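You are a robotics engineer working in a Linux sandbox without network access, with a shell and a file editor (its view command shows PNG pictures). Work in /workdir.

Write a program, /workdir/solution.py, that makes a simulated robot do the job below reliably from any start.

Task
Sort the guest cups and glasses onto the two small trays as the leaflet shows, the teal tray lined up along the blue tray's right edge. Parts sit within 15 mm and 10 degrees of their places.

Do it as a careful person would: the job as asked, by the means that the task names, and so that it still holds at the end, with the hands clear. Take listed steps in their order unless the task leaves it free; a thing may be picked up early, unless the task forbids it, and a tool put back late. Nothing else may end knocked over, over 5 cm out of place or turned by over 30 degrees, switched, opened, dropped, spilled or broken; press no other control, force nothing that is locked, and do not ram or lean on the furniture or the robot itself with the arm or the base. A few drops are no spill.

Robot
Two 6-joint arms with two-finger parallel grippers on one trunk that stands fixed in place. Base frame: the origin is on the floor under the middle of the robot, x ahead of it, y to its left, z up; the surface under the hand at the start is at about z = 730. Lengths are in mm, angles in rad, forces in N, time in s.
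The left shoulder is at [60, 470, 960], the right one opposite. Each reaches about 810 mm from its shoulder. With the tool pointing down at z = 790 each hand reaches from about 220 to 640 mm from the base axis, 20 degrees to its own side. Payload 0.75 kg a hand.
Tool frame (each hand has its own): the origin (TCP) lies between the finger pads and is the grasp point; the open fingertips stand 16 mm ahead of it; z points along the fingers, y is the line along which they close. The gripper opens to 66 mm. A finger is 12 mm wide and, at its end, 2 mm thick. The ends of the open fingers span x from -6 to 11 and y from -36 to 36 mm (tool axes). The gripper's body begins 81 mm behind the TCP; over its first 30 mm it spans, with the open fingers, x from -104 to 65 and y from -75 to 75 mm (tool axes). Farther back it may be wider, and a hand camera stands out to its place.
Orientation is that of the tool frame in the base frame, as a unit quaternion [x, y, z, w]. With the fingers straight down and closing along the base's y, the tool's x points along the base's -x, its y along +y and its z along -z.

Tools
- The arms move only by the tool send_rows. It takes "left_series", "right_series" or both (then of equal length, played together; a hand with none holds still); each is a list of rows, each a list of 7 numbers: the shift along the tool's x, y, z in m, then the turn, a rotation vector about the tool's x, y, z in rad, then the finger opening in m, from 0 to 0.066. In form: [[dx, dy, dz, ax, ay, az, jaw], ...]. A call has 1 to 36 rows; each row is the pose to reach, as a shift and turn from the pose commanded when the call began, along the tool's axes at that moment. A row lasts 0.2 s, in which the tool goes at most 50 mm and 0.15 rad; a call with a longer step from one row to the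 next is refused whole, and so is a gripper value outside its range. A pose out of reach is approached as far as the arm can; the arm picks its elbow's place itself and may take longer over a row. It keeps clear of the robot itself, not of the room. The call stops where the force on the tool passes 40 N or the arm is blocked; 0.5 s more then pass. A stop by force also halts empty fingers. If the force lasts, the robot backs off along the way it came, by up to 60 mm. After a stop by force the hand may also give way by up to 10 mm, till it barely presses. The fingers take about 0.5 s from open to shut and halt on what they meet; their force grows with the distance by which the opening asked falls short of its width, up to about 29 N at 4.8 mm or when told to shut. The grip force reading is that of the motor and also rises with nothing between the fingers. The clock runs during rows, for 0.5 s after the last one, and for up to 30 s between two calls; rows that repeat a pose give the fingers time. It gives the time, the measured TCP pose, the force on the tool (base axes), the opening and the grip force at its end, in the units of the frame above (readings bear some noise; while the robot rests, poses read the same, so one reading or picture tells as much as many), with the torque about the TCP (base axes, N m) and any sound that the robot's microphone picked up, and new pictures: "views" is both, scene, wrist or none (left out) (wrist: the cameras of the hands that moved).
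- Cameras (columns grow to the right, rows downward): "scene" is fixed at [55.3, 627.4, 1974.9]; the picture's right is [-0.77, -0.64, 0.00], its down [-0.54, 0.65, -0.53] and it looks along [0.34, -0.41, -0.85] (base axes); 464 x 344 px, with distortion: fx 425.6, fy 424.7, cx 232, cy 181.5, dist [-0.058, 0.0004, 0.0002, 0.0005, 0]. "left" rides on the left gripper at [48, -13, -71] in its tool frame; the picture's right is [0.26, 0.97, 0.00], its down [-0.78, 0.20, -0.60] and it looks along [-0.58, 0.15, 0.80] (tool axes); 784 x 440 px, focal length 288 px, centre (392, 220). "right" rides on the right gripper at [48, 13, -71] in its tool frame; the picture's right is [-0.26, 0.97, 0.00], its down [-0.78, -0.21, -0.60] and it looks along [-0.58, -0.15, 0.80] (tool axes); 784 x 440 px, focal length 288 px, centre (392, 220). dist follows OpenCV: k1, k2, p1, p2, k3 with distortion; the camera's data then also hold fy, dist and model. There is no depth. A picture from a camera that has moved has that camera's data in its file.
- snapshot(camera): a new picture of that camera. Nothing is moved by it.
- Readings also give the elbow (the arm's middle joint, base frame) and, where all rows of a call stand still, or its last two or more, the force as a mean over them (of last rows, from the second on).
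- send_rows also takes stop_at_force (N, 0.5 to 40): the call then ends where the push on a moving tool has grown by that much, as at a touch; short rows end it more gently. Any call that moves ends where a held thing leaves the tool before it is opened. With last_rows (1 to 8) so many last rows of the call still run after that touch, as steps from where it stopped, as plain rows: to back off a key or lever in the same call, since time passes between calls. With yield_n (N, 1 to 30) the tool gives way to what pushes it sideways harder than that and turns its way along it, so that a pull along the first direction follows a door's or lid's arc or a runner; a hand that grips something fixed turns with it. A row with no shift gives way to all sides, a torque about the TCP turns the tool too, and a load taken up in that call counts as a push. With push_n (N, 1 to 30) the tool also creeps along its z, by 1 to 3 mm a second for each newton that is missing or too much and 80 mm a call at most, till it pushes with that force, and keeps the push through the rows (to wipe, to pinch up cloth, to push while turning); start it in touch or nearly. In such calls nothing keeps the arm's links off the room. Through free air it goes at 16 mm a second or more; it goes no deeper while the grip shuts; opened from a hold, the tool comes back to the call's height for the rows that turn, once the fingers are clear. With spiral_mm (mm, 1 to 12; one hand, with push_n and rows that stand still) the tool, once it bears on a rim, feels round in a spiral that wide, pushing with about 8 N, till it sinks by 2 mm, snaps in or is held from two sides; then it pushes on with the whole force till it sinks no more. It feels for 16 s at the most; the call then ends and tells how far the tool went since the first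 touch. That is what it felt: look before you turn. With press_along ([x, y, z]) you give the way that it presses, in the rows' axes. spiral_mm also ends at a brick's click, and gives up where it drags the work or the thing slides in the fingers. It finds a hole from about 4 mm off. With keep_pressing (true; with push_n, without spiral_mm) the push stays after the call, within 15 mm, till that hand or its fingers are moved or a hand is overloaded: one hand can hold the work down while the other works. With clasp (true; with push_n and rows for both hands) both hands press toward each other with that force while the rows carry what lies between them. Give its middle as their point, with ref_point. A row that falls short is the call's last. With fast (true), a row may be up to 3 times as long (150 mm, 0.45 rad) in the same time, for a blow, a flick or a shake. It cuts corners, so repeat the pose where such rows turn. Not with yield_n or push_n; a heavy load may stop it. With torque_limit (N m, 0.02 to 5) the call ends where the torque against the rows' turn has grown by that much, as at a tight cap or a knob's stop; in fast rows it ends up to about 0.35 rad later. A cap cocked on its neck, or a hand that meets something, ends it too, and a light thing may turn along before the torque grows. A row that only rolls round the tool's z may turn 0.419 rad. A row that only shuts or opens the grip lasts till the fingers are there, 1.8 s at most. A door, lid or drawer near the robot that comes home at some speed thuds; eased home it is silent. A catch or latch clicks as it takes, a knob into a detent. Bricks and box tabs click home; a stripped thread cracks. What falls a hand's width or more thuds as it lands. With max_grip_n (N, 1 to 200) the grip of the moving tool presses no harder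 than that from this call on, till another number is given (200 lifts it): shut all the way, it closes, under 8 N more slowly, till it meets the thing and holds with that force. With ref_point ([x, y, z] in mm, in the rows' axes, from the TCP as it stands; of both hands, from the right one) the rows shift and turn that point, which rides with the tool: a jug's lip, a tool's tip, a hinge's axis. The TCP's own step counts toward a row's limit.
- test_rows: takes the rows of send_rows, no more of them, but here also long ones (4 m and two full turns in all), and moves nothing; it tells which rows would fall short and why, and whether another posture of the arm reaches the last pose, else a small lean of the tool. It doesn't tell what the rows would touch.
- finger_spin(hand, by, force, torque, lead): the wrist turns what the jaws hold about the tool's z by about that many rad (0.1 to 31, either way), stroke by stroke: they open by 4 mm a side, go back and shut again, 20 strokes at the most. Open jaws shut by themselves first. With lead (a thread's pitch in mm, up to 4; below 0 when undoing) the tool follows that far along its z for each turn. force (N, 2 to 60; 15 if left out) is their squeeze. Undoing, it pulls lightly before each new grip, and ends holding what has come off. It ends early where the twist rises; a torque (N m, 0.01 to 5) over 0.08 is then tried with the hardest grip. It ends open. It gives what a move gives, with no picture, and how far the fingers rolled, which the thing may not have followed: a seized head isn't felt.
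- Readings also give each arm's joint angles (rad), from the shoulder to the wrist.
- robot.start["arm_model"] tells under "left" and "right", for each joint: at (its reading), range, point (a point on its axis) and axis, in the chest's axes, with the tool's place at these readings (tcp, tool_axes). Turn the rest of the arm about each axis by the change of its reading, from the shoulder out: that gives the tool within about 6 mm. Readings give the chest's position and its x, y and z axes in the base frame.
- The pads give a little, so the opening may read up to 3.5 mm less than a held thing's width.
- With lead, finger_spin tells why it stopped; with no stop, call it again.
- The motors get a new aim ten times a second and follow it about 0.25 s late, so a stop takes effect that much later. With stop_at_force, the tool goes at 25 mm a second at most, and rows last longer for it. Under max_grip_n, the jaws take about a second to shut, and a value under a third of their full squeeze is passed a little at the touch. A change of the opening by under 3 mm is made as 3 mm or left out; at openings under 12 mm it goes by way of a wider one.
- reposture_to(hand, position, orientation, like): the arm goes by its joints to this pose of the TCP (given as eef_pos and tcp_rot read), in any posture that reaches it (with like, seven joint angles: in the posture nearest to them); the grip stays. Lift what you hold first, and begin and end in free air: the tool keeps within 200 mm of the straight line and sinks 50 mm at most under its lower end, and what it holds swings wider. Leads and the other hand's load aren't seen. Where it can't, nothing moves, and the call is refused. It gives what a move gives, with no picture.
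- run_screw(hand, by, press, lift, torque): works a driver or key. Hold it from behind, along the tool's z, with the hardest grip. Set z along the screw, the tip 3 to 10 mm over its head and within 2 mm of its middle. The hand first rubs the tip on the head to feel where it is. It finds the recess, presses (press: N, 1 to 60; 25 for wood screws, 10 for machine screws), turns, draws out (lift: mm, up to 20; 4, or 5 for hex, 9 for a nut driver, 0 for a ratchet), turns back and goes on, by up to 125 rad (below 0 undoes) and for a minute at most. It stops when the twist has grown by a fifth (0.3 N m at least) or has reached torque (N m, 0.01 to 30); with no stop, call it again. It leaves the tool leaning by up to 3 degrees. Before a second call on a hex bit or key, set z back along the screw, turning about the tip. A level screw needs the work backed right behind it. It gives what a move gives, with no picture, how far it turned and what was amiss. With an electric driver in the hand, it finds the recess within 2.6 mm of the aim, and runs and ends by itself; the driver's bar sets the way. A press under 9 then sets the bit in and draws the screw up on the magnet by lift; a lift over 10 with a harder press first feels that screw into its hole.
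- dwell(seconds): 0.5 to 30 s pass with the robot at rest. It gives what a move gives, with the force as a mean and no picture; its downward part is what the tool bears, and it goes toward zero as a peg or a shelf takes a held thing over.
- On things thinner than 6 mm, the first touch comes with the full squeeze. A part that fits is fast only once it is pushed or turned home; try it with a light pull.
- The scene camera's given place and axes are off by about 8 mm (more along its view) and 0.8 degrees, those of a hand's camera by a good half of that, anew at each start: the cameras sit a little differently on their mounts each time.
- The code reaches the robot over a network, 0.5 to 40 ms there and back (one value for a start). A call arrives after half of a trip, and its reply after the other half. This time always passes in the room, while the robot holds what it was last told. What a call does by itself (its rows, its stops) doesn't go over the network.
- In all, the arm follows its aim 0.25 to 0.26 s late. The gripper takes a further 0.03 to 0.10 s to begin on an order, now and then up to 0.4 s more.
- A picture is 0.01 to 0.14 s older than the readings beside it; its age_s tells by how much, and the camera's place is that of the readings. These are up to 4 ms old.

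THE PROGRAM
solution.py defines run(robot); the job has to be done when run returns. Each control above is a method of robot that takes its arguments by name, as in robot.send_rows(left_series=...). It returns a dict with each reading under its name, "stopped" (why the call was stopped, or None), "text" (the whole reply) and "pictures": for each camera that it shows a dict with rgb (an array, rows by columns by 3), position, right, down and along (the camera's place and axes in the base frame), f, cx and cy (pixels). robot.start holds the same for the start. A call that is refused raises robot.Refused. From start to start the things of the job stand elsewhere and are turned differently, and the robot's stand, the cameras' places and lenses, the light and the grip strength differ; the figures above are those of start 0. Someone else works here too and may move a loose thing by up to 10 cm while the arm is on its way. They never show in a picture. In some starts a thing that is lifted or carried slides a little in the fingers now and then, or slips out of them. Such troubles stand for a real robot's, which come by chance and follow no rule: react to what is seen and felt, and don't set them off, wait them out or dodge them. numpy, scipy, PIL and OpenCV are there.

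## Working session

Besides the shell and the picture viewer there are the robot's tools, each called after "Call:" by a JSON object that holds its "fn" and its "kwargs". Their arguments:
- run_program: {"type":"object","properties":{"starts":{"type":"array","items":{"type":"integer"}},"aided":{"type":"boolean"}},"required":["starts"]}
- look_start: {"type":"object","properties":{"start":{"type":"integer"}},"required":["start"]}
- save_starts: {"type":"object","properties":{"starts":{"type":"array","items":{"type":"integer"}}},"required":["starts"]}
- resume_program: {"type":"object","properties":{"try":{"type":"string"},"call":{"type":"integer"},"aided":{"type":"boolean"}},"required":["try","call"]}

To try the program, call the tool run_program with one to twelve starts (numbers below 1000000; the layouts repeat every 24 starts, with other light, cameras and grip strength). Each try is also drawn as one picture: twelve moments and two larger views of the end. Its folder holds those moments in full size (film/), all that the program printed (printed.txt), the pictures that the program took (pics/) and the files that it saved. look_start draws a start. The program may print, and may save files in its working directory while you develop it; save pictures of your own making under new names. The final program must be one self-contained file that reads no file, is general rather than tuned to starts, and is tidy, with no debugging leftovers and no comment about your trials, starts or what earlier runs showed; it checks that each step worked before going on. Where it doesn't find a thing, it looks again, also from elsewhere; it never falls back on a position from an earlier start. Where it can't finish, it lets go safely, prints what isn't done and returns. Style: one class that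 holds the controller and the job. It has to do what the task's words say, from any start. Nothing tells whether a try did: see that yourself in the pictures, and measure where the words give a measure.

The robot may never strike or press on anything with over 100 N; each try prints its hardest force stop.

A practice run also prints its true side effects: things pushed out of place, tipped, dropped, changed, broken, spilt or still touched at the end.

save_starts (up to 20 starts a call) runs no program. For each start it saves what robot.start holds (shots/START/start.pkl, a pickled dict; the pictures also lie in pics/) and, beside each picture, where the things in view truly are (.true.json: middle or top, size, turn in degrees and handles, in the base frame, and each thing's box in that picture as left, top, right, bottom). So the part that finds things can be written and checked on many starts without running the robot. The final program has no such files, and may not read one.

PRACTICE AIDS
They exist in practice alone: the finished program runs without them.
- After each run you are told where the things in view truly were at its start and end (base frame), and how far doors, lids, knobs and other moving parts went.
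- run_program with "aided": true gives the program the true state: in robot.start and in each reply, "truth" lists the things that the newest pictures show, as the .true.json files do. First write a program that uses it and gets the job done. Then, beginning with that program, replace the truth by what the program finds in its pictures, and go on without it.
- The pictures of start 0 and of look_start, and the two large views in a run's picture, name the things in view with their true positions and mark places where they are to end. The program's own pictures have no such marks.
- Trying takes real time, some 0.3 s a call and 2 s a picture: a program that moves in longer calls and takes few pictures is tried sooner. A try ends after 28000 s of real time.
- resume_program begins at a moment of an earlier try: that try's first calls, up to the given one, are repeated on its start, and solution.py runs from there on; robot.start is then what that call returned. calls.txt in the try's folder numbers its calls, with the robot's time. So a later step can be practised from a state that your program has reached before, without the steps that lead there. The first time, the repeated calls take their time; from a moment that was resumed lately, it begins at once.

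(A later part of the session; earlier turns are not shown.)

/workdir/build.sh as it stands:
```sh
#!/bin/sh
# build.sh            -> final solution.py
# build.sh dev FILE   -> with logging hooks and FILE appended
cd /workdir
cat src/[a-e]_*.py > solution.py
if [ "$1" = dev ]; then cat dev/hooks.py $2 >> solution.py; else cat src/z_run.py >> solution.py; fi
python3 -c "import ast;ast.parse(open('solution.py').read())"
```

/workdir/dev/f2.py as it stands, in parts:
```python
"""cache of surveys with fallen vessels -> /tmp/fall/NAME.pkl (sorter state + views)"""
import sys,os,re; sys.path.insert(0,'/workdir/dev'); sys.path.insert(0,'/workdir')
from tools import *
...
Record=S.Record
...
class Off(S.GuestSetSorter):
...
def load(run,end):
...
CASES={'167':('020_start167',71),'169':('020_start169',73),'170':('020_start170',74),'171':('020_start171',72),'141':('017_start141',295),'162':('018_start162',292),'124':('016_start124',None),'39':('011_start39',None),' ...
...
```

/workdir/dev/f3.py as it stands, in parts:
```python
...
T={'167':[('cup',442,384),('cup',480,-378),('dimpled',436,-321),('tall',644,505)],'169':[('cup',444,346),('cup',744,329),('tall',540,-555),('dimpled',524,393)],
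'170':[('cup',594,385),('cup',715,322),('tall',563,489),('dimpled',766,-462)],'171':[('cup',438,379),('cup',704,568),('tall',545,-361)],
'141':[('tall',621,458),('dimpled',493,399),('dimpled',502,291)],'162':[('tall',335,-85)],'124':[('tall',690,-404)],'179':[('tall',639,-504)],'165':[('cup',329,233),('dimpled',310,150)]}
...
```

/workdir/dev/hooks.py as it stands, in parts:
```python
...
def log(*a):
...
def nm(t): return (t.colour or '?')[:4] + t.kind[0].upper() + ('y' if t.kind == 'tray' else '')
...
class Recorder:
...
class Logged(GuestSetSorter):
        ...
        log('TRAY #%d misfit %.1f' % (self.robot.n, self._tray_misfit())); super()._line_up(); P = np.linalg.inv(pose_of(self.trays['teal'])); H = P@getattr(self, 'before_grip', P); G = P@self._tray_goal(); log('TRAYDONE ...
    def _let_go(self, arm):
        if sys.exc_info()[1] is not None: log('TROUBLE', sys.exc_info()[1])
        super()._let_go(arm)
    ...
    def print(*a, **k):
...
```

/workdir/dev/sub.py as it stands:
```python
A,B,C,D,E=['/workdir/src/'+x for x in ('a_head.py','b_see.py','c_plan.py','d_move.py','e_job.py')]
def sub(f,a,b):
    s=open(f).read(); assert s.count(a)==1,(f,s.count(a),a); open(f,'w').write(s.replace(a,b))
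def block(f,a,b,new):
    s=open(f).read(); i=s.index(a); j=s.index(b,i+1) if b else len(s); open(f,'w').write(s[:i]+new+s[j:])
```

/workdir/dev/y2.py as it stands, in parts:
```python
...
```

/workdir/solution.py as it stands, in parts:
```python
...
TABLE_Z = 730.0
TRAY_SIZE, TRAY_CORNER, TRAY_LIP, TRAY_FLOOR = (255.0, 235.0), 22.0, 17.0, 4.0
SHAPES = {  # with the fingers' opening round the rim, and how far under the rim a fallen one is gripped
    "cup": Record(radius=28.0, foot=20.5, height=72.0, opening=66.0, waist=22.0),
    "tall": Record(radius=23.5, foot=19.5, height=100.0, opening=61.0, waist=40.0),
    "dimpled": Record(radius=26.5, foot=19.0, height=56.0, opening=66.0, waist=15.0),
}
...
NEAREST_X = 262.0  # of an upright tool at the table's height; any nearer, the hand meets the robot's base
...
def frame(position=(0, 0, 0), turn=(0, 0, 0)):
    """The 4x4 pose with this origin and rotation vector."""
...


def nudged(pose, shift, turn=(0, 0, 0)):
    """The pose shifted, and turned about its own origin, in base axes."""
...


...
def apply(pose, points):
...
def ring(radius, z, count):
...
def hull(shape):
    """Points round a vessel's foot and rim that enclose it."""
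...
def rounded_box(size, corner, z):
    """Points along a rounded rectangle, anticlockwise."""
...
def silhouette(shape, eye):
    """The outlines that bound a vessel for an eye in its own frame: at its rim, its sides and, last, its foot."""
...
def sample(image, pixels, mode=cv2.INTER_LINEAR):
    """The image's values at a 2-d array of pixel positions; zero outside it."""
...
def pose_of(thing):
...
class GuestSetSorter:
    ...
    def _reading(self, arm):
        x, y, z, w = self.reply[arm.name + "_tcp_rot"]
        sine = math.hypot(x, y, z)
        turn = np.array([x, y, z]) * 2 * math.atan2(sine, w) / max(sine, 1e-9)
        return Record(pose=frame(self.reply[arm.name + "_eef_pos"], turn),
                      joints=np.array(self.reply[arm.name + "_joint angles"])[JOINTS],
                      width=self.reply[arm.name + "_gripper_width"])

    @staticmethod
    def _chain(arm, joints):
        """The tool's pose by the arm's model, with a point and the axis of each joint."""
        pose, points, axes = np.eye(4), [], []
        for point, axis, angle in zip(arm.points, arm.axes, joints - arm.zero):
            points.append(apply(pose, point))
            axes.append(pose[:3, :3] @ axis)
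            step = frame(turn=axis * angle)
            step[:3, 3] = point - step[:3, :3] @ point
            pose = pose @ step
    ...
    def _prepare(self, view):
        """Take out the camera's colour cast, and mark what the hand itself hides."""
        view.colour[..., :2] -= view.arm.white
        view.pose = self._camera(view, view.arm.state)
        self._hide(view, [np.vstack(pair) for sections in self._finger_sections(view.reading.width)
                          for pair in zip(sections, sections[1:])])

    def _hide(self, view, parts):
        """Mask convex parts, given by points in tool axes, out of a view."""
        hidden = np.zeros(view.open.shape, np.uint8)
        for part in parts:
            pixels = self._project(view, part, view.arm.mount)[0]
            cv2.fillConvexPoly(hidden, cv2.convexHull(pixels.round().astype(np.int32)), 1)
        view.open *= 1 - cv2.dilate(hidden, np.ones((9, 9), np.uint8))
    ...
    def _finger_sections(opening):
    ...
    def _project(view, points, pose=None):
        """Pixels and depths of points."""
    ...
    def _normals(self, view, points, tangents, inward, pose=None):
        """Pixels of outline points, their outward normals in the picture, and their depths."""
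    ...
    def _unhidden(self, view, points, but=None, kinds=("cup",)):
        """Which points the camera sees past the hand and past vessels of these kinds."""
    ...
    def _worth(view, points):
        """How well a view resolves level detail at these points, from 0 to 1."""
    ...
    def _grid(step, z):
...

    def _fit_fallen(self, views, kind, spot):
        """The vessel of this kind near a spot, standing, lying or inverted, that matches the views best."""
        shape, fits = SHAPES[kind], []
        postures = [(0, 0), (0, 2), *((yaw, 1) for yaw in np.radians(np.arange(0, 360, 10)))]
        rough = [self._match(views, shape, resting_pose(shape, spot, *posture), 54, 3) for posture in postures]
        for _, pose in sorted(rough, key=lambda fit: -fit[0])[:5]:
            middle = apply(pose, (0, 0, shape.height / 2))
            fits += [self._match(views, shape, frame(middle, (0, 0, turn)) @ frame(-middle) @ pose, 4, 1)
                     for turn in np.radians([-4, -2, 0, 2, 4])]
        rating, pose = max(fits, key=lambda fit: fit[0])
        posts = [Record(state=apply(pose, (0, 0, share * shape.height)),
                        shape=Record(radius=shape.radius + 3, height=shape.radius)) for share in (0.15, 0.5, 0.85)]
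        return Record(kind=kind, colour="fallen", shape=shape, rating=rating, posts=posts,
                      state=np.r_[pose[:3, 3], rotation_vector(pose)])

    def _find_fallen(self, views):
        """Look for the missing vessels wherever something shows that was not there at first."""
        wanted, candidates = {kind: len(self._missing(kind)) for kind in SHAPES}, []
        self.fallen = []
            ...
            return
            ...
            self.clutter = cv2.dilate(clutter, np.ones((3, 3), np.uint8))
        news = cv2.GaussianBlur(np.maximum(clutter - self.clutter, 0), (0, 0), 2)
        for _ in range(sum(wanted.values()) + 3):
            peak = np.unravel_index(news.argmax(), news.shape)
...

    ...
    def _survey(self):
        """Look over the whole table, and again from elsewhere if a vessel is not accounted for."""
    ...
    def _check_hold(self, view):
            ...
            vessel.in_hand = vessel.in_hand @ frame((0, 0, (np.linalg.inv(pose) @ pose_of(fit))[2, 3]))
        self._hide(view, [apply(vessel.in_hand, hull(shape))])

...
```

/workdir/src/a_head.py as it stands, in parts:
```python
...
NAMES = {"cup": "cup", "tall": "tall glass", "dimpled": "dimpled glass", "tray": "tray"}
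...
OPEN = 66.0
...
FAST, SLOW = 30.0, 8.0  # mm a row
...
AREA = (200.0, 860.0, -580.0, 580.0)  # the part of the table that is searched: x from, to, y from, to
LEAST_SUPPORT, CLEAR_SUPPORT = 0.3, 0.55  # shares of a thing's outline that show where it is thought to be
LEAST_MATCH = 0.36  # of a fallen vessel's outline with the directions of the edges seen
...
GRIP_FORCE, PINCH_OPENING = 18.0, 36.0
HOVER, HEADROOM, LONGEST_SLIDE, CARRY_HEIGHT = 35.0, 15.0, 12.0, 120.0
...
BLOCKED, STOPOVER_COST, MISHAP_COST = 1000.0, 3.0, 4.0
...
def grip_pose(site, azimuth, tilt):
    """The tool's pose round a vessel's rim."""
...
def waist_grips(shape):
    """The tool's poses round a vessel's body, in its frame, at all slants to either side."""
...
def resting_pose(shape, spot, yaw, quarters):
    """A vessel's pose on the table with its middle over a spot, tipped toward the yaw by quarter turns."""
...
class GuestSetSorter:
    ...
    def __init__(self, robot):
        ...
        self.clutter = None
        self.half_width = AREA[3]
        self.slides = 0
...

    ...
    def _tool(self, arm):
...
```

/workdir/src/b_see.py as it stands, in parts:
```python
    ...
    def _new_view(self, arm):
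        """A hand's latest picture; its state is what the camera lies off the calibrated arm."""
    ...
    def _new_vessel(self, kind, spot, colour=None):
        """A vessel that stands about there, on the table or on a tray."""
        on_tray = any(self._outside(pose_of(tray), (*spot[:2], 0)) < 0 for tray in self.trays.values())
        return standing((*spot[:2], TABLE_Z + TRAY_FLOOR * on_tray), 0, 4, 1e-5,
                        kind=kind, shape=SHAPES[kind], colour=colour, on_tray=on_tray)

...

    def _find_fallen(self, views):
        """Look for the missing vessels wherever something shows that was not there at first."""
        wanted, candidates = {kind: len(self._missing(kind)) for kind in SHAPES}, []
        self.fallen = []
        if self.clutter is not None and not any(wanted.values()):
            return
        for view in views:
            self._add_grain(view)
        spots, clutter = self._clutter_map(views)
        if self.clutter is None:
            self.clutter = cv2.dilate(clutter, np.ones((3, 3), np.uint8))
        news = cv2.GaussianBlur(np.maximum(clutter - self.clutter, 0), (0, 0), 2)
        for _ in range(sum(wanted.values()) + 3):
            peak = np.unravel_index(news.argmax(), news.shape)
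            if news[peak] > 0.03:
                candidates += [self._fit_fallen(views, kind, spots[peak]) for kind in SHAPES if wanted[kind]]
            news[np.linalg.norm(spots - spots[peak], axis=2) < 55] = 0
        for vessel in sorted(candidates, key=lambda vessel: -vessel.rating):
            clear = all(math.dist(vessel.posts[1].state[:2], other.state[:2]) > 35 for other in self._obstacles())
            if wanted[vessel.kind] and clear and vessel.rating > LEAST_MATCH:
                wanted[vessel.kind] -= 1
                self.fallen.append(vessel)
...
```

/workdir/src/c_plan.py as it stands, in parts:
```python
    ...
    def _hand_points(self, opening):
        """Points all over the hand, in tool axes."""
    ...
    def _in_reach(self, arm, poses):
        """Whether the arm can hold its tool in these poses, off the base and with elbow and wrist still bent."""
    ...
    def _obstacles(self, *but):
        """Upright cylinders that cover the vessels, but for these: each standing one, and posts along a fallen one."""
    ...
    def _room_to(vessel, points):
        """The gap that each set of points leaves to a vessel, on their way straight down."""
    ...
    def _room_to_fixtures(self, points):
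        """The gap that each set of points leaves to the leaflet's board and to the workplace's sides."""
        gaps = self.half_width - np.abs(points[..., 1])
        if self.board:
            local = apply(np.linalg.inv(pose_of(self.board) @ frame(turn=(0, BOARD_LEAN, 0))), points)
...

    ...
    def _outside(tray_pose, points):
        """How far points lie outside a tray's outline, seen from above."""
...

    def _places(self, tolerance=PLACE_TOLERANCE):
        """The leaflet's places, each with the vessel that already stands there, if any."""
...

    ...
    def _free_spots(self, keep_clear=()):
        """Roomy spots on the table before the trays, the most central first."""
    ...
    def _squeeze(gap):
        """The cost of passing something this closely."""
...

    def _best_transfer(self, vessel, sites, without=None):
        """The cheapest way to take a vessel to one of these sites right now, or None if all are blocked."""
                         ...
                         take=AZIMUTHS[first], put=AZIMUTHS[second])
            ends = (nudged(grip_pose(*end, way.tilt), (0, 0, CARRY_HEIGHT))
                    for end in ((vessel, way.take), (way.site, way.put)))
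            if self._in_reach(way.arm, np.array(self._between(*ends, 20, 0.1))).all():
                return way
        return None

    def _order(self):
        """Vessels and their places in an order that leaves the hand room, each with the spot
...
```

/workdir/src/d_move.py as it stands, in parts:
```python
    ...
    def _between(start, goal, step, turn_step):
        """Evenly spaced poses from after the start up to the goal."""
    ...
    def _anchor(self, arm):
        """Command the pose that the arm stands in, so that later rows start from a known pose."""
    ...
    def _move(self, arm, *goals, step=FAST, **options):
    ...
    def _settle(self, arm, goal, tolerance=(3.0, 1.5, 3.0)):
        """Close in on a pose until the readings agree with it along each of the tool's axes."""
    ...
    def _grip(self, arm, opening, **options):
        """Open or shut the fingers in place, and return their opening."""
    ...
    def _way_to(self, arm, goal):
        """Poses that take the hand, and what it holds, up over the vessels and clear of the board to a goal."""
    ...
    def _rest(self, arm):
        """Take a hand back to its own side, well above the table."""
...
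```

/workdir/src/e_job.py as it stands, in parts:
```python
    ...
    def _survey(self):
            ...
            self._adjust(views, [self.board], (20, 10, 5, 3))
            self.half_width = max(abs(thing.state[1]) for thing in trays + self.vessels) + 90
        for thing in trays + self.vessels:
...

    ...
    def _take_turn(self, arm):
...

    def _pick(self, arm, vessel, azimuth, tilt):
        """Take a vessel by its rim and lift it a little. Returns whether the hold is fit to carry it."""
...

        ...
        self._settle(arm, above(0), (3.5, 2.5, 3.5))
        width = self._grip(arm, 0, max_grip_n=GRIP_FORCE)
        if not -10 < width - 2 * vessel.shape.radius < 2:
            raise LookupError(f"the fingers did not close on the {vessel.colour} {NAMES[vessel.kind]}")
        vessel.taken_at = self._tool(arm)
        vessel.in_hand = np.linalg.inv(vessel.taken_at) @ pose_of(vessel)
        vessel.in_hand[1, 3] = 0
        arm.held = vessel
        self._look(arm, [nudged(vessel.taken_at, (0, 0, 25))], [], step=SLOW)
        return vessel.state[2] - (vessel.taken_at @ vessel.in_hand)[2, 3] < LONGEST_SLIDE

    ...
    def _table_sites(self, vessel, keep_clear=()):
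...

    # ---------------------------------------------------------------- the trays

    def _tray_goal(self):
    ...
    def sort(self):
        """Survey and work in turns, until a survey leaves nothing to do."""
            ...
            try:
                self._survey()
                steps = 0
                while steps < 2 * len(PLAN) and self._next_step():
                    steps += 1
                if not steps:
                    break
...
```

```bash
cd /workdir && export OMP_NUM_THREADS=1 && cat > /tmp/t.py <<'EOF'
import sys; sys.path.insert(0,'/workdir/dev')
from sub import *
sub(B,'''        self._hide(view, [np.vstack(pair) for sections in self._finger_sections(view.reading.width)
                          for pair in zip(sections, sections[1:])])

    def _hide(self, view, parts):
        """Mask convex parts, given by points in tool axes, out of a view."""
        hidden = np.zeros(view.open.shape, np.uint8)
        for part in parts:
            pixels = self._project(view, part, view.arm.mount)[0]
''','''        self._hide(view, [np.vstack(pair) for sections in self._finger_sections(view.reading.width)
                          for pair in zip(sections, sections[1:])], view.arm.mount)

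    def _hide(self, view, parts, camera):
        """Mask convex parts out of a view. Their points and the camera's pose are given in the same frame."""
        hidden = np.zeros(view.open.shape, np.uint8)
        for part in parts:
            pixels = self._project(view, part, camera)[0]
''')
sub(E,'self._hide(view, [apply(vessel.in_hand, hull(shape))])','self._hide(view, [apply(vessel.in_hand, hull(shape))], view.arm.mount)')
block(B,'''    @staticmethod
    def _add_grain''','''    def _fit_fallen''','''    def _add_grain(self, view):
        """Give a view the direction of its edges whatever their contrast, as vectors at twice the angle.

        The trays and the standing vessels are masked out."""
        tray = np.vstack([rounded_box(TRAY_SIZE, TRAY_CORNER, z) for z in (0, TRAY_LIP)])
        self._hide(view, [apply(pose_of(thing), tray if thing.kind == "tray" else hull(thing.shape))
                          for thing in [*self.trays.values(), *self.vessels]], view.pose)
        down, right = np.gradient(cv2.GaussianBlur(np.log(view.rgb + 20), (0, 0), 0.8), axis=(0, 1))
        terms = np.stack([right ** 2 - down ** 2, 2 * right * down, right ** 2 + down ** 2], axis=-1).sum(2)
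        terms = cv2.GaussianBlur(terms, (0, 0), 1.0)
        view.grain = terms[..., :2] * (view.open / (terms[..., 2] + 2 * np.median(terms[..., 2])))[..., None]

    def _clutter_map(self, views):
        """For each spot of the table, how many edges the views show at the height of a lying vessel's middle."""
        grid = self._grid(6.0, TABLE_Z + 23)
        total, weight = 0.0, 0.3
        for view in views:
            pixels, depth = self._project(view, grid)
            edges = cv2.blur(np.clip(2 * np.linalg.norm(view.grain, axis=2) - 0.6, 0, 1), (7, 7))
            worth = self._worth(view, grid) * (depth > 25)
            total, weight = total + worth * sample(edges, pixels), weight + worth * sample(view.open, pixels)
        return grid, total / weight

    def _match(self, views, shape, pose, reach, step):
        """How well a vessel's silhouette runs along the edges seen, at best, and the shifted pose that gives that."""
        steps = np.arange(-reach, reach + 1, step)
        shifts = np.stack(np.meshgrid(steps, steps, 0), axis=-1).reshape(-1, 3)
        total, weight = 0.0, 0.3
        for view in views:
            local, tangents, inward = np.hstack(silhouette(shape, apply(np.linalg.inv(pose), view.pose[:3, 3])))
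            points = apply(pose, local)
            right, down = self._normals(view, points, tangents @ pose[:3, :3].T, inward @ pose[:3, :3].T)[1].T
            grain = np.column_stack([right ** 2 - down ** 2, 2 * right * down])
            pixels = self._project(view, points + shifts[:, None])[0]
            worth = self._worth(view, points.mean(0))
            total = total + worth * np.tensordot(sample(view.grain, pixels), grain) / len(points)
            weight = weight + worth * sample(view.open, pixels).mean(1) ** 0.7
        scores = total / weight
        return scores.max(), nudged(pose, shifts[scores.argmax()])

''')
sub(B,'''        shape, fits = SHAPES[kind], []
''','''        shape, fits = SHAPES[kind], []
        views = [view for view in views if self._unhidden(view, spot + ring(40, 0, 12)).any()]
''')
sub(B,'''        news = cv2.GaussianBlur(np.maximum(clutter - self.clutter, 0), (0, 0), 2)
''','''        news = cv2.GaussianBlur(np.maximum(clutter - self.clutter, 0), (0, 0), 2) * (spots[..., 0] > NEAREST_X - 20)
''')
EOF
python3 /tmp/t.py && ./build.sh && cd dev && cat > g7p.py <<'EOF'
from f3 import *
class F(Off):
    def _find_fallen(s,views): pass
for k in ('179','141','162','124','39','169','170','171','167'):
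    L=[]
    with open(f'/workdir/runs/{CASES[k][0]}/log.pkl','rb') as f: L=[pickle.load(f) for _ in range(12)]
    s=F(Record(start=L[0])); s.views=[]; s.feed=[L[3:12]]; s._survey(); s.robot=None; s.reply=None
    pickle.dump(s.__dict__,open(f'/tmp/fall/{k}_first.pkl','wb'))
EOF
cat > g7.py <<'EOF'
from f3 import *
from solution import *
T['39']=[('dimpled',787,-160)]
class Off2(Off):
    def _fit_fallen(s,views,kind,spot):
        v=super()._fit_fallen(views,kind,spot); P=pose_of(v); s.tried.append((v,'%s@%d,%d>%d,%d z%.0f %.2f'%(kind[0],*spot[:2],*v.posts[1].state[:2],P[2,2],v.rating))); return v
def ld(k):
    s=Off2.__new__(Off2); s.__dict__=pickle.load(open(f'/tmp/fall/{k}.pkl','rb')); s.tried=[]; s.fallen=[]; return s
for k in sys.argv[1:]:
    s=ld(k+'_first'); s.clutter=None; s._find_fallen(s.views); c=s.clutter; del s
    s=ld(k); s.clutter=c; t1=time.time(); s._find_fallen(s.views)
    print(k,'%.0f s'%(time.time()-t1),T[k],'\n   found',' | '.join('%s %d,%d y%d z%d %.2f'%(v.kind,*v.posts[1].state[:2].round(),np.degrees(math.atan2(*pose_of(v)[1::-1,2]))%360,round(pose_of(v)[2,2]),v.rating) for v in s.fallen))
    print('   far from truth:',' | '.join(t for v,t in s.tried if v.rating>.25 and min(math.dist(v.posts[1].state[:2],q[1:]) for q in T[k])>35))
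    s.views=None; s.tried=[]; pickle.dump(s.__dict__,open(f'/tmp/fall/s{k}.pkl','wb')); del s
EOF
timeout 250 python3 g7p.py; timeout 300 python3 g7.py 179 141 162 124 39 171
```

```text
179 11 s [('tall', 639, -504)] 
   found tall 641,-507 y304 z0 0.51
   far from truth: t@542,-238>532,-184 z0 0.37 | t@602,-232>610,-177 z0 0.35
141 27 s [('tall', 621, 458), ('dimpled', 493, 399), ('dimpled', 502, 291)] 
   found dimpled 500,394 y201 z0 0.78 | tall 630,453 y94 z0 0.44
   far from truth: t@494,-226>525,-173 z0 0.36 | d@494,-226>520,-197 z0 0.36 | t@566,-226>523,-175 z0 0.35 | d@566,-226>517,-197 z0 0.35 | t@374,-112>409,-168 z0 0.29 | d@374,-112>406,-136 z0 0.25 | t@416,-226>468,-177 z0 0.34 | d@416,-226>467,-197 z0 0.36
162 12 s [('tall', 335, -85)] 
   found tall 345,-84 y300 z0 0.55
   far from truth: t@650,-166>650,-119 z0 0.40 | t@572,-178>547,-125 z0 0.40
124 11 s [('tall', 690, -404)] 
   found tall 696,-406 y352 z0 0.50
   far from truth: t@470,-178>424,-120 z0 0.38 | t@530,-184>562,-132 z0 0.38 | t@404,-172>424,-120 z0 0.38
39 13 s [('dimpled', 787, -160)] 
   found dimpled 789,-160 y358 z-1 0.68
   far from truth: d@500,-250>521,-219 z0 0.38 | d@560,-256>503,-217 z0 0.37
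171 30 s [('cup', 438, 379), ('cup', 704, 568), ('tall', 545, -361)] 
   found cup 442,377 y55 z0 0.69 | tall 547,-366 y348 z0 0.58 | cup 732,548 y12 z0 0.37
   far from truth: 
```

```bash
cd /workdir/dev && export OMP_NUM_THREADS=1 && cat > g8.py <<'EOF'
from f3 import *
from solution import *
def ld(k):
    s=Off.__new__(Off); s.__dict__=pickle.load(open(f'/tmp/fall/{k}.pkl','rb')); return s
ims=[]
for k in sys.argv[1:]:
    m=[]
    for n in (k+'_first',k):
        s=ld(n)
        for v in s.views: s._add_grain(v)
        m.append(s._clutter_map(s.views)[1]); del s
    pickle.dump(m,open(f'/tmp/fall/m{k}.pkl','wb'))
    d=cv2.GaussianBlur(np.maximum(m[1]-cv2.dilate(m[0],np.ones((3,3),np.uint8)),0),(0,0),2)
    ims+=[cv2.resize(np.clip(a[::-1,::-1]*300,0,255).astype(np.uint8),None,fx=2.5,fy=2.5) for a in (m[0],m[1],2*d)]
cv2.imwrite('/workdir/v/a.png',grid(ims,3))
EOF
python3 g8.py 141 179 170
```

```text
(no output)
```

View /workdir/v/a.png

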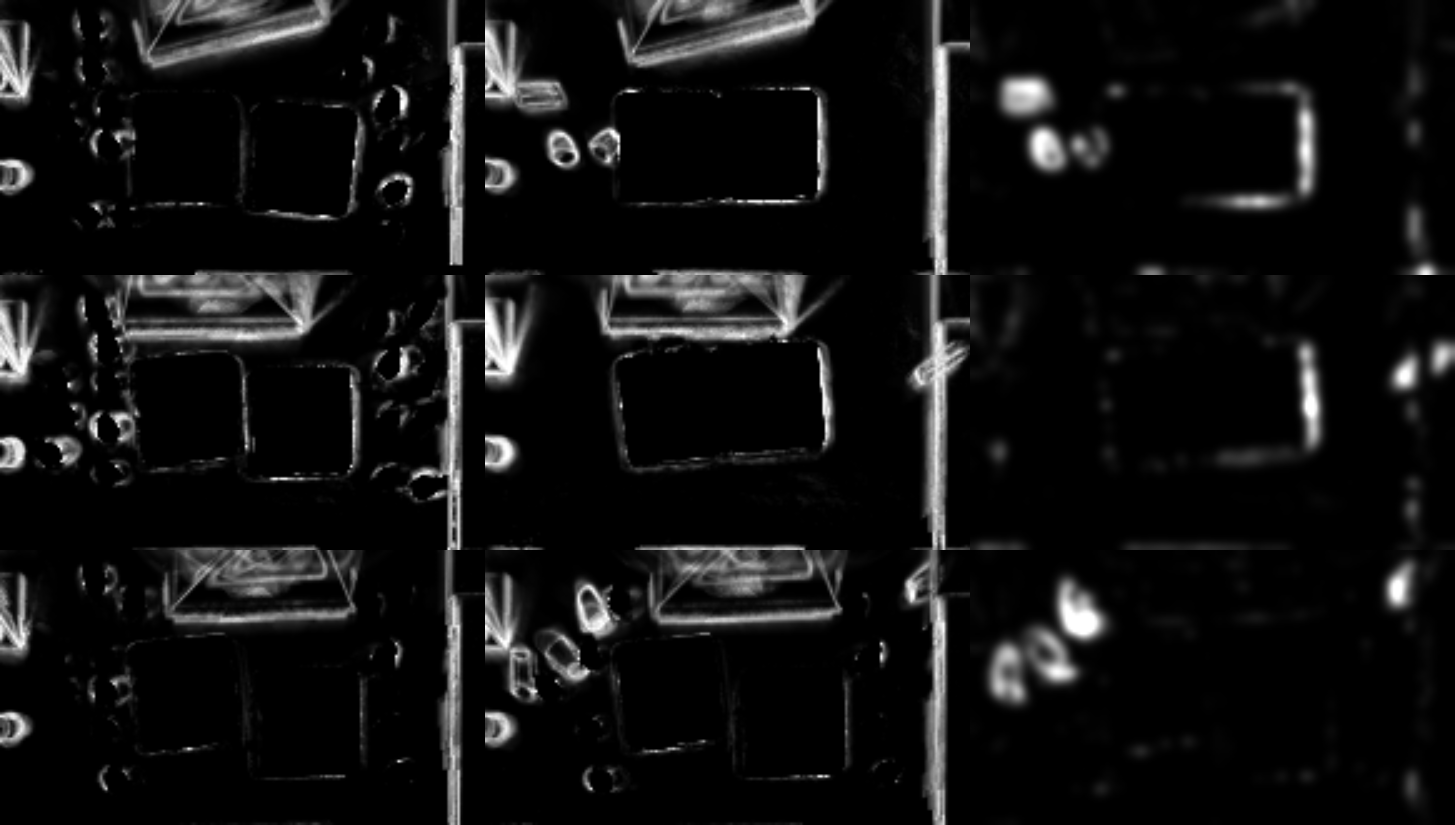

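```bash
cd /workdir && export OMP_NUM_THREADS=1 && cat > /tmp/t.py <<'EOF'
import sys; sys.path.insert(0,'/workdir/dev')
from sub import *
sub(B,'''        return grid, total / weight

    def _match''','''        return grid, total / weight * (self._off_trays(grid) > 18)

    def _match''')
block(B,'''        if self.clutter is None:
            self.clutter = cv2.dilate''','''        news = ''','''        if self.clutter is None:
            self.clutter = cv2.dilate(clutter, np.ones((3, 3), np.uint8))
            for vessel in self.vessels:
                self.clutter[np.linalg.norm(spots[..., :2] - vessel.state[:2], axis=2) < 60] = 0
''')
sub(B,'''        for _ in range(sum(wanted.values()) + 3):
            peak = np.unravel_index(news.argmax(), news.shape)
            if news[peak] > 0.03:
                candidates += [self._fit_fallen(views, kind, spots[peak]) for kind in SHAPES if wanted[kind]]
''','''        for _ in range(2 * sum(wanted.values()) + 2):
            peak = np.unravel_index(news.argmax(), news.shape)
            candidates += [self._fit_fallen(views, kind, spots[peak]) for kind in SHAPES if wanted[kind]]
''')
sub(B,'''            clear = all(math.dist(vessel.posts[1].state[:2], other.state[:2]) > 35 for other in self._obstacles())
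            if wanted[vessel.kind] and clear and vessel.rating > LEAST_MATCH:
''','''            middle = vessel.posts[1].state
            clear = all(math.dist(middle[:2], other.state[:2]) > 35 for other in self._obstacles())
            if wanted[vessel.kind] and clear and self._off_trays(middle) > 10 and vessel.rating > LEAST_MATCH:
''')
sub(B,'''        on_tray = any(self._outside(pose_of(tray), (*spot[:2], 0)) < 0 for tray in self.trays.values())
''','''        on_tray = self._off_trays((*spot[:2], 0)) < 0
''')
sub(C,'''    def _places(self''','''    def _off_trays(self, points):
        return np.min([self._outside(pose_of(tray), points) for tray in self.trays.values()], axis=0)

    def _places(self''')
sub(C,'''        gaps = self.half_width - np.abs(points[..., 1])
''','''        gaps = np.minimum(self.left_limit - points[..., 1], points[..., 1] - RIGHT_LIMIT)
''')
sub(A,'self.half_width = AREA[3]','self.left_limit = AREA[3]')
sub(E,'self.half_width = max(abs(thing.state[1]) for thing in trays + self.vessels) + 90','self.left_limit = max(abs(thing.state[1]) for thing in trays + self.vessels) + 90')
sub(A,'''LEAST_SUPPORT, CLEAR''','''RIGHT_LIMIT = -660.0  # for the hands; on the left, where other things stand, they keep close to the vessels
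LEAST_SUPPORT, CLEAR''')
sub(C,'''    def _order(self):''','''    def _hold_costs(self, vessel, rests):
        """The cost, by arm, resting pose and slant, of having the hand round a vessel's waist."""
        poses = rests[:, None] @ waist_grips(vessel.shape)
        reached = np.array([self._in_reach(arm, poses) & self._in_reach(arm, frame((0, 0, CARRY_HEIGHT)) @ poses)
                            for arm in self.arms])
        usable = reached.any(0) & (poses[..., 1, 1] > -0.1) & (poses[..., 2, 2] < -0.55)
        hand, costs = self._hand_points(OPEN), np.full(usable.shape, BLOCKED)
        for index in zip(*np.nonzero(usable)):
            points = apply(poses[index], np.vstack([hand, hand - (0, 0, HOVER)]))
            floor = TABLE_Z + TRAY_LIP * (self._off_trays(points) < 3)
            gap = min(self._room_to_fixtures(points), *(self._room_to(post, points) for post in self._obstacles(vessel)))
            if (points[:, 2] - floor).min() > 4:
                costs[index] = self._squeeze(gap) + 2 * (1 + poses[index][2, 2]) + 10 * poses[index][2, 1] ** 2
        return costs + BLOCKED * ~reached

    def _best_turn(self, vessel):
        """The cheapest way to stand a fallen vessel on a free spot, or else to lay it where that can be done."""
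        shape, spots = vessel.shape, self._free_spots()
        spots = spots[self._off_trays(spots) > shape.height / 2 + 15]
        sites = list(itertools.product(spots[::len(spots) // 12 + 1], np.radians([-90, -60, -30, 0, 30, 60, 90])))
        if not sites:
            return None
        takes = np.array([pose_of(vessel) @ frame(turn=(0, 0, spin)) for spin in np.radians(np.arange(0, 360, 10))])
        rests = np.array([resting_pose(shape, *site, quarters) for quarters in (0, 1, -1) for site in sites])
        take, put = self._hold_costs(vessel, takes), self._hold_costs(vessel, rests)
        stand, lay = put[:, :len(sites)], put[:, len(sites):]
        lay += (lay + stand.min(1, keepdims=True)).min((0, 2))[:, None] + STOPOVER_COST
        totals, grips = take[:, :, None] + put[:, None], waist_grips(shape)
        for index in np.argsort(totals, axis=None)[:min((totals < BLOCKED).sum(), 200)]:
            arm, spin, rest, slant = np.unravel_index(index, totals.shape)
            way = Record(arm=self.arms[arm], held=takes[spin], take=takes[spin] @ grips[slant], rest=rests[rest])
            if self._can_carry(way.arm, way.take, way.rest @ grips[slant]):
                return way
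        return None

    def _order(self):''')
sub(C,'''            ends = (nudged(grip_pose(*end, way.tilt), (0, 0, CARRY_HEIGHT))
                    for end in ((vessel, way.take), (way.site, way.put)))
            if self._in_reach(way.arm, np.array(self._between(*ends, 20, 0.1))).all():
                return way
''','''            if self._can_carry(way.arm, grip_pose(vessel, way.take, way.tilt), grip_pose(way.site, way.put, way.tilt)):
                return way
''')
sub(C,'''    def _best_transfer(self''','''    def _can_carry(self, arm, start, goal):
        """Whether the arm reaches all along the raised way between two poses."""
        return self._in_reach(arm, frame((0, 0, CARRY_HEIGHT)) @ self._between(start, goal, 20, 0.1)).all()

    def _best_transfer(self''')
sub(E,'''        width = self._grip(arm, 0, max_grip_n=GRIP_FORCE)
        if not -10 < width - 2 * vessel.shape.radius < 2:
            raise LookupError(f"the fingers did not close on the {vessel.colour} {NAMES[vessel.kind]}")
        vessel.taken_at = self._tool(arm)
        vessel.in_hand = np.linalg.inv(vessel.taken_at) @ pose_of(vessel)
        vessel.in_hand[1, 3] = 0
        arm.held = vessel
''','''        self._close_on(arm, vessel, pose_of(vessel), 2 * vessel.shape.radius - 10)
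''')
sub(E,'''    def _pick(self''','''    def _close_on(self, arm, vessel, pose, least_width):
        """Shut the fingers on a vessel that has this pose, and note how it sits in them."""
        if not least_width < self._grip(arm, 0, max_grip_n=GRIP_FORCE) < 2 * vessel.shape.radius + 2:
            raise LookupError(f"the fingers did not close on the {vessel.colour} {NAMES[vessel.kind]}")
        vessel.taken_at = self._tool(arm)
        vessel.in_hand = np.linalg.inv(vessel.taken_at) @ pose
        vessel.in_hand[1, 3] = 0
        arm.held = vessel

    def _pick(self''')
sub(E,'''    # ---------------------------------------------------------------- the trays
''','''    def _turn_over(self, vessel):
        """Stand a fallen vessel up, or lay it where that can be done. Returns False if there is no room for that."""
        way = self._best_turn(vessel)
        if not way:
            return False
        arm, back = way.arm, frame((0, 0, -HOVER))
        self._take_turn(arm)
        self._move(arm, *self._way_to(arm, nudged(way.take @ back, (0, 0, 70))), views="wrist")
        view = self._new_view(arm)
        self._add_grain(view)
        if self._match([view], vessel.shape, way.held, 4, 1)[0] < 0.3 * LEAST_MATCH:
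            raise LookupError(f"the fallen {NAMES[vessel.kind]} is not where it was")
        self._move(arm, way.take @ back, step=15)
        self._move(arm, way.take, step=SLOW)
        self._settle(arm, way.take, (2.5, 2.5, 2.5))
        self._close_on(arm, vessel, way.held, 2 * vessel.shape.foot - 3)
        goal = way.rest @ np.linalg.inv(vessel.in_hand)
        self._move(arm, *self._way_to(arm, nudged(goal, (0, 0, 10))), step=15)
        self._settle(arm, nudged(goal, (0, 0, 10)), (3.0, 3.0, 3.0))
        self._move(arm, nudged(goal, (0, 0, -1)), step=4, free=False)
        arm.held = None
        self._grip(arm, OPEN)
        self._move(arm, self._tool(arm) @ back, step=SLOW)
        return True

    # ---------------------------------------------------------------- the trays
''')
sub(E,'''                self._survey()
                steps = 0
''','''                self._survey()
                if any(self._turn_over(vessel) for vessel in self.fallen):
                    continue
                steps = 0
''')
EOF
python3 /tmp/t.py && ./build.sh && cd dev && timeout 500 python3 g7.py 179 141 162 124 39 171 169 170 167
```

```text
179 11 s [('tall', 639, -504)] 
   found tall 641,-507 y304 z0 0.51
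   far from truth: 
141 33 s [('tall', 621, 458), ('dimpled', 493, 399), ('dimpled', 502, 291)] 
   found dimpled 500,394 y201 z0 0.78 | dimpled 509,289 y146 z0 0.59 | tall 630,453 y94 z0 0.44
   far from truth: 
162 9 s [('tall', 335, -85)] 
   found tall 345,-84 y300 z0 0.55
   far from truth: 
124 11 s [('tall', 690, -404)] 
   found tall 696,-406 y352 z0 0.55
   far from truth: 
39 13 s [('dimpled', 787, -160)] 
   found dimpled 789,-160 y358 z-1 0.68
   far from truth: d@752,278>806,262 z0 0.31
171 35 s [('cup', 438, 379), ('cup', 704, 568), ('tall', 545, -361)] 
   found cup 442,377 y55 z0 0.69 | tall 547,-366 y348 z0 0.58
   far from truth: c@374,362>391,403 z0 0.37 | c@800,374>813,324 z0 0.28 | t@800,374>832,325 z0 0.25 | t@626,-394>567,-449 z0 0.28
169 70 s [('cup', 444, 346), ('cup', 744, 329), ('tall', 540, -555), ('dimpled', 524, 393)] 
   found cup 747,331 y22 z0 0.79 | cup 446,347 y130 z0 0.72 | dimpled 526,395 y170 z0 0.70 | tall 545,-557 y229 z0 0.46
   far from truth: c@710,-394>720,-368 z-1 0.28 | d@710,-394>728,-371 z-1 0.34
170 70 s [('cup', 594, 385), ('cup', 715, 322), ('tall', 563, 489), ('dimpled', 766, -462)] 
   found cup 715,324 y203 z0 0.82 | cup 597,387 y44 z0 0.65 | tall 564,493 y183 z0 0.54 | dimpled 771,-464 y296 z0 0.42
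   far from truth: 
167 56 s [('cup', 442, 384), ('cup', 480, -378), ('dimpled', 436, -321), ('tall', 644, 505)] 
   found cup 482,-379 y156 z0 0.70 | cup 446,384 y358 z0 0.69 | dimpled 439,-320 y90 z0 0.51
   far from truth: d@728,296>716,274 z0 0.31
```

```bash
cd /workdir && export OMP_NUM_THREADS=1 && cd dev && cat > g9.py <<'EOF'
from f3 import *
from solution import *
def desc(P): return 'p%s az%.0f tilt%.0f roll%.0f'%(P[:3,3].round().astype(int).tolist(),np.degrees(math.atan2(-P[0,1],P[1,1])),np.degrees(math.atan2(P[0,2]*P[1,1]-P[1,2]*P[0,1],-P[2,2])),np.degrees(np.arcsin(P[2,1])))
for k in sys.argv[1:]:
    s=Off.__new__(Off); s.__dict__=pickle.load(open(f'/tmp/fall/s{k}.pkl','rb')); s.left_limit=s.half_width
    for v in s.fallen:
        t0=time.time(); w=s._best_turn(v)
        print(k,v.kind,v.posts[1].state[:2].round(),'%.0fs'%(time.time()-t0),'lim %d'%s.left_limit,w and (w.arm.name,desc(w.take),'->',desc(w.rest@np.linalg.inv(w.held)@w.take),'up' if w.rest[2,2]>.9 else 'lay'))
EOF
timeout 550 python3 g9.py 179 141 162 124 39 171 169 170 167
```

```text
179 tall [ 641. -507.] 1s lim 550 ('right', 'p[646, -515, 761] az-56 tilt2 roll-0', '->', 'p[400, -348, 761] az-60 tilt2 roll0', 'lay')
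141 dimpled [500. 394.] 1s lim 546 ('left', 'p[489, 391, 763] az23 tilt-8 roll-10', '->', 'p[345, 294, 763] az30 tilt-8 roll-0', 'lay')
141 dimpled [509. 289.] 1s lim 546 ('left', 'p[496, 296, 763] az-35 tilt12 roll10', '->', 'p[355, 315, 763] az-90 tilt12 roll0', 'lay')
141 tall [630. 453.] 1s lim 546 ('left', 'p[629, 463, 761] az-86 tilt-2 roll0', '->', 'p[315, 130, 761] az90 tilt-2 roll0', 'lay')
162 tall [345. -84.] 1s lim 597 ('right', 'p[353, -98, 759] az-60 tilt-43 roll0', '->', 'p[289, 60, 796] az0 tilt45 roll0', 'up')
124 tall [ 696. -406.] 1s lim 571 ('right', 'p[703, -409, 760] az-8 tilt17 roll10', '->', 'p[315, -253, 760] az90 tilt17 roll0', 'lay')
39 dimpled [ 789. -160.] 1s lim 593 None
171 cup [442. 377.] 1s lim 540 ('left', 'p[453, 389, 764] az58 tilt-14 roll20', '->', 'p[323, 186, 764] az-60 tilt-14 roll0', 'lay')
171 tall [ 547. -366.] 1s lim 540 ('right', 'p[557, -366, 761] az-12 tilt2 roll-10', '->', 'p[303, 5, 761] az30 tilt2 roll-0', 'lay')
169 cup [747. 331.] 1s lim 550 ('left', 'p[753, 335, 761] az21 tilt51 roll-10', '->', 'p[381, 63, 761] az30 tilt51 roll-0', 'lay')
169 cup [446. 347.] 1s lim 550 ('left', 'p[435, 358, 764] az-51 tilt14 roll10', '->', 'p[359, 60, 764] az0 tilt14 roll0', 'lay')
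169 dimpled [526. 395.] 1s lim 550 None
169 tall [ 545. -557.] 1s lim 550 ('right', 'p[539, -564, 761] az50 tilt-2 roll0', '->', 'p[325, 20, 761] az0 tilt-2 roll0', 'lay')
170 cup [715. 324.] 2s lim 542 None
170 cup [597. 387.] 2s lim 542 ('left', 'p[607, 397, 765] az44 tilt-4 roll-0', '->', 'p[342, 107, 765] az-60 tilt-4 roll0', 'lay')
170 tall [564. 493.] 1s lim 542 None
170 dimpled [ 771. -464.] 1s lim 542 None
167 cup [ 482. -379.] 1s lim 533 ('right', 'p[470, -374, 765] az-24 tilt-6 roll0', '->', 'p[384, -74, 765] az-30 tilt-6 roll-0', 'lay')
167 cup [446. 384.] 1s lim 533 ('left', 'p[457, 382, 764] az-1 tilt21 roll10', '->', 'p[344, -45, 764] az-30 tilt21 roll0', 'lay')
167 dimpled [ 439. -320.] 1s lim 533 ('right', 'p[439, -311, 763] az-90 tilt-23 roll-0', '->', 'p[326, -100, 763] az0 tilt-23 roll-0', 'lay')
```

```bash
cd /workdir && export OMP_NUM_THREADS=1 && cat > /tmp/t.py <<'EOF'
import sys; sys.path.insert(0,'/workdir/dev')
from sub import *
sub(C,'''        """Whether the arm reaches all along the raised way between two poses."""
        return self._in_reach(arm, frame((0, 0, CARRY_HEIGHT)) @ self._between(start, goal, 20, 0.1)).all()
''','''        """Whether the arm reaches all along the raised way between two poses, the hand never facing back."""
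        poses = frame((0, 0, CARRY_HEIGHT)) @ self._between(start, goal, 20, 0.1)
        return (self._in_reach(arm, poses) & (poses[:, 1, 1] > -0.2)).all()
''')
sub('/workdir/dev/hooks.py','''    def _let_go(self, arm):''','''    def _find_fallen(self, views):
        super()._find_fallen(views)
        if self.fallen: log('FALLEN', ' | '.join('%s %d,%d y%d z%d %.2f' % (v.kind, *v.posts[1].state[:2].round(), np.degrees(math.atan2(*pose_of(v)[1::-1, 2])) % 360, round(pose_of(v)[2, 2]), v.rating) for v in self.fallen))
    def _best_turn(self, v):
        w = super()._best_turn(v)
        desc = lambda P: 'p%s az%.0f tilt%.0f roll%.0f' % (P[:3, 3].round().astype(int).tolist(), np.degrees(math.atan2(-P[0, 1], P[1, 1])), np.degrees(math.atan2(P[0, 2]*P[1, 1]-P[1, 2]*P[0, 1], -P[2, 2])), np.degrees(np.arcsin(P[2, 1])))
        log('TURN #%d' % self.robot.n, v.kind, w and ' '.join((w.arm.name, desc(w.take), '->', desc(w.rest@np.linalg.inv(w.held)@w.take), 'up' if w.rest[2, 2] > .9 else 'lay', str(apply(w.rest, (0, 0, v.shape.height/2))[:2].round()))))
        return w
    def _match(self, views, shape, pose, reach, step):
        r = super()._match(views, shape, pose, reach, step)
        if len(views) == 1: log('MATCH %.2f' % r[0], (r[1]-pose)[:2, 3].round())
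        return r
    def _let_go(self, arm):''')
EOF
python3 /tmp/t.py && cat > dev/y3.py <<'EOF'
def topple(s, kinds, rng):
    for kind in kinds:
        vs = [v for v in s.vessels if v.kind == kind and v.state[0] < 690 and s._best_transfer(v, s._table_sites(v))]
        v = vs[rng.integers(len(vs))]
        way = s._best_transfer(v, s._table_sites(v)); A = way.arm
        s._take_turn(A); s._pick(A, v, way.take, way.tilt)
        up = nudged(s._tool(A), (0, 0, 55)); s._move(A, up, step=15)
        for _ in range(50):
            a = rng.uniform(0, 6.28); g = nudged(up, 0, rng.uniform(.55, .9)*np.array([math.cos(a), math.sin(a), 0]))
            if s._in_reach(A, g) and s._room_to_fixtures(apply(g, s._hand_points(OPEN))) > 10 and g[2, 2] < -.5: s._move(A, g, step=15); break
        log('DROP', nm(v), v.state[:2].round())
        A.held = None; s._grip(A, OPEN); s.vessels = [o for o in s.vessels if o is not v]
        s._move(A, nudged(s._tool(A), (0, 0, 60))); s._rest(A)
def run(robot):
    global print
    print = lambda *a, **k: __import__('builtins').print(*a, **k) if 'file' in k else (log('PRINT', *a), __import__('builtins').print(*a))
    s = Logged(Recorder(robot))
    for arm in s.arms: s._anchor(arm)
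    s._survey(); known = list(s.vessels)
    rng = np.random.default_rng(int(abs(robot.start['left_eef_pos'][0])*10))
    try: topple(s, ['tall', ['cup', 'dimpled'][rng.integers(2)]], rng)
    except (RuntimeError, LookupError) as e:
        for arm in s.arms: s._let_go(arm)
    s.vessels = known
    try: s.sort()
    except Exception: log(traceback.format_exc()); raise
EOF
./build.sh dev dev/y3.py
```

```text
(no output)
```

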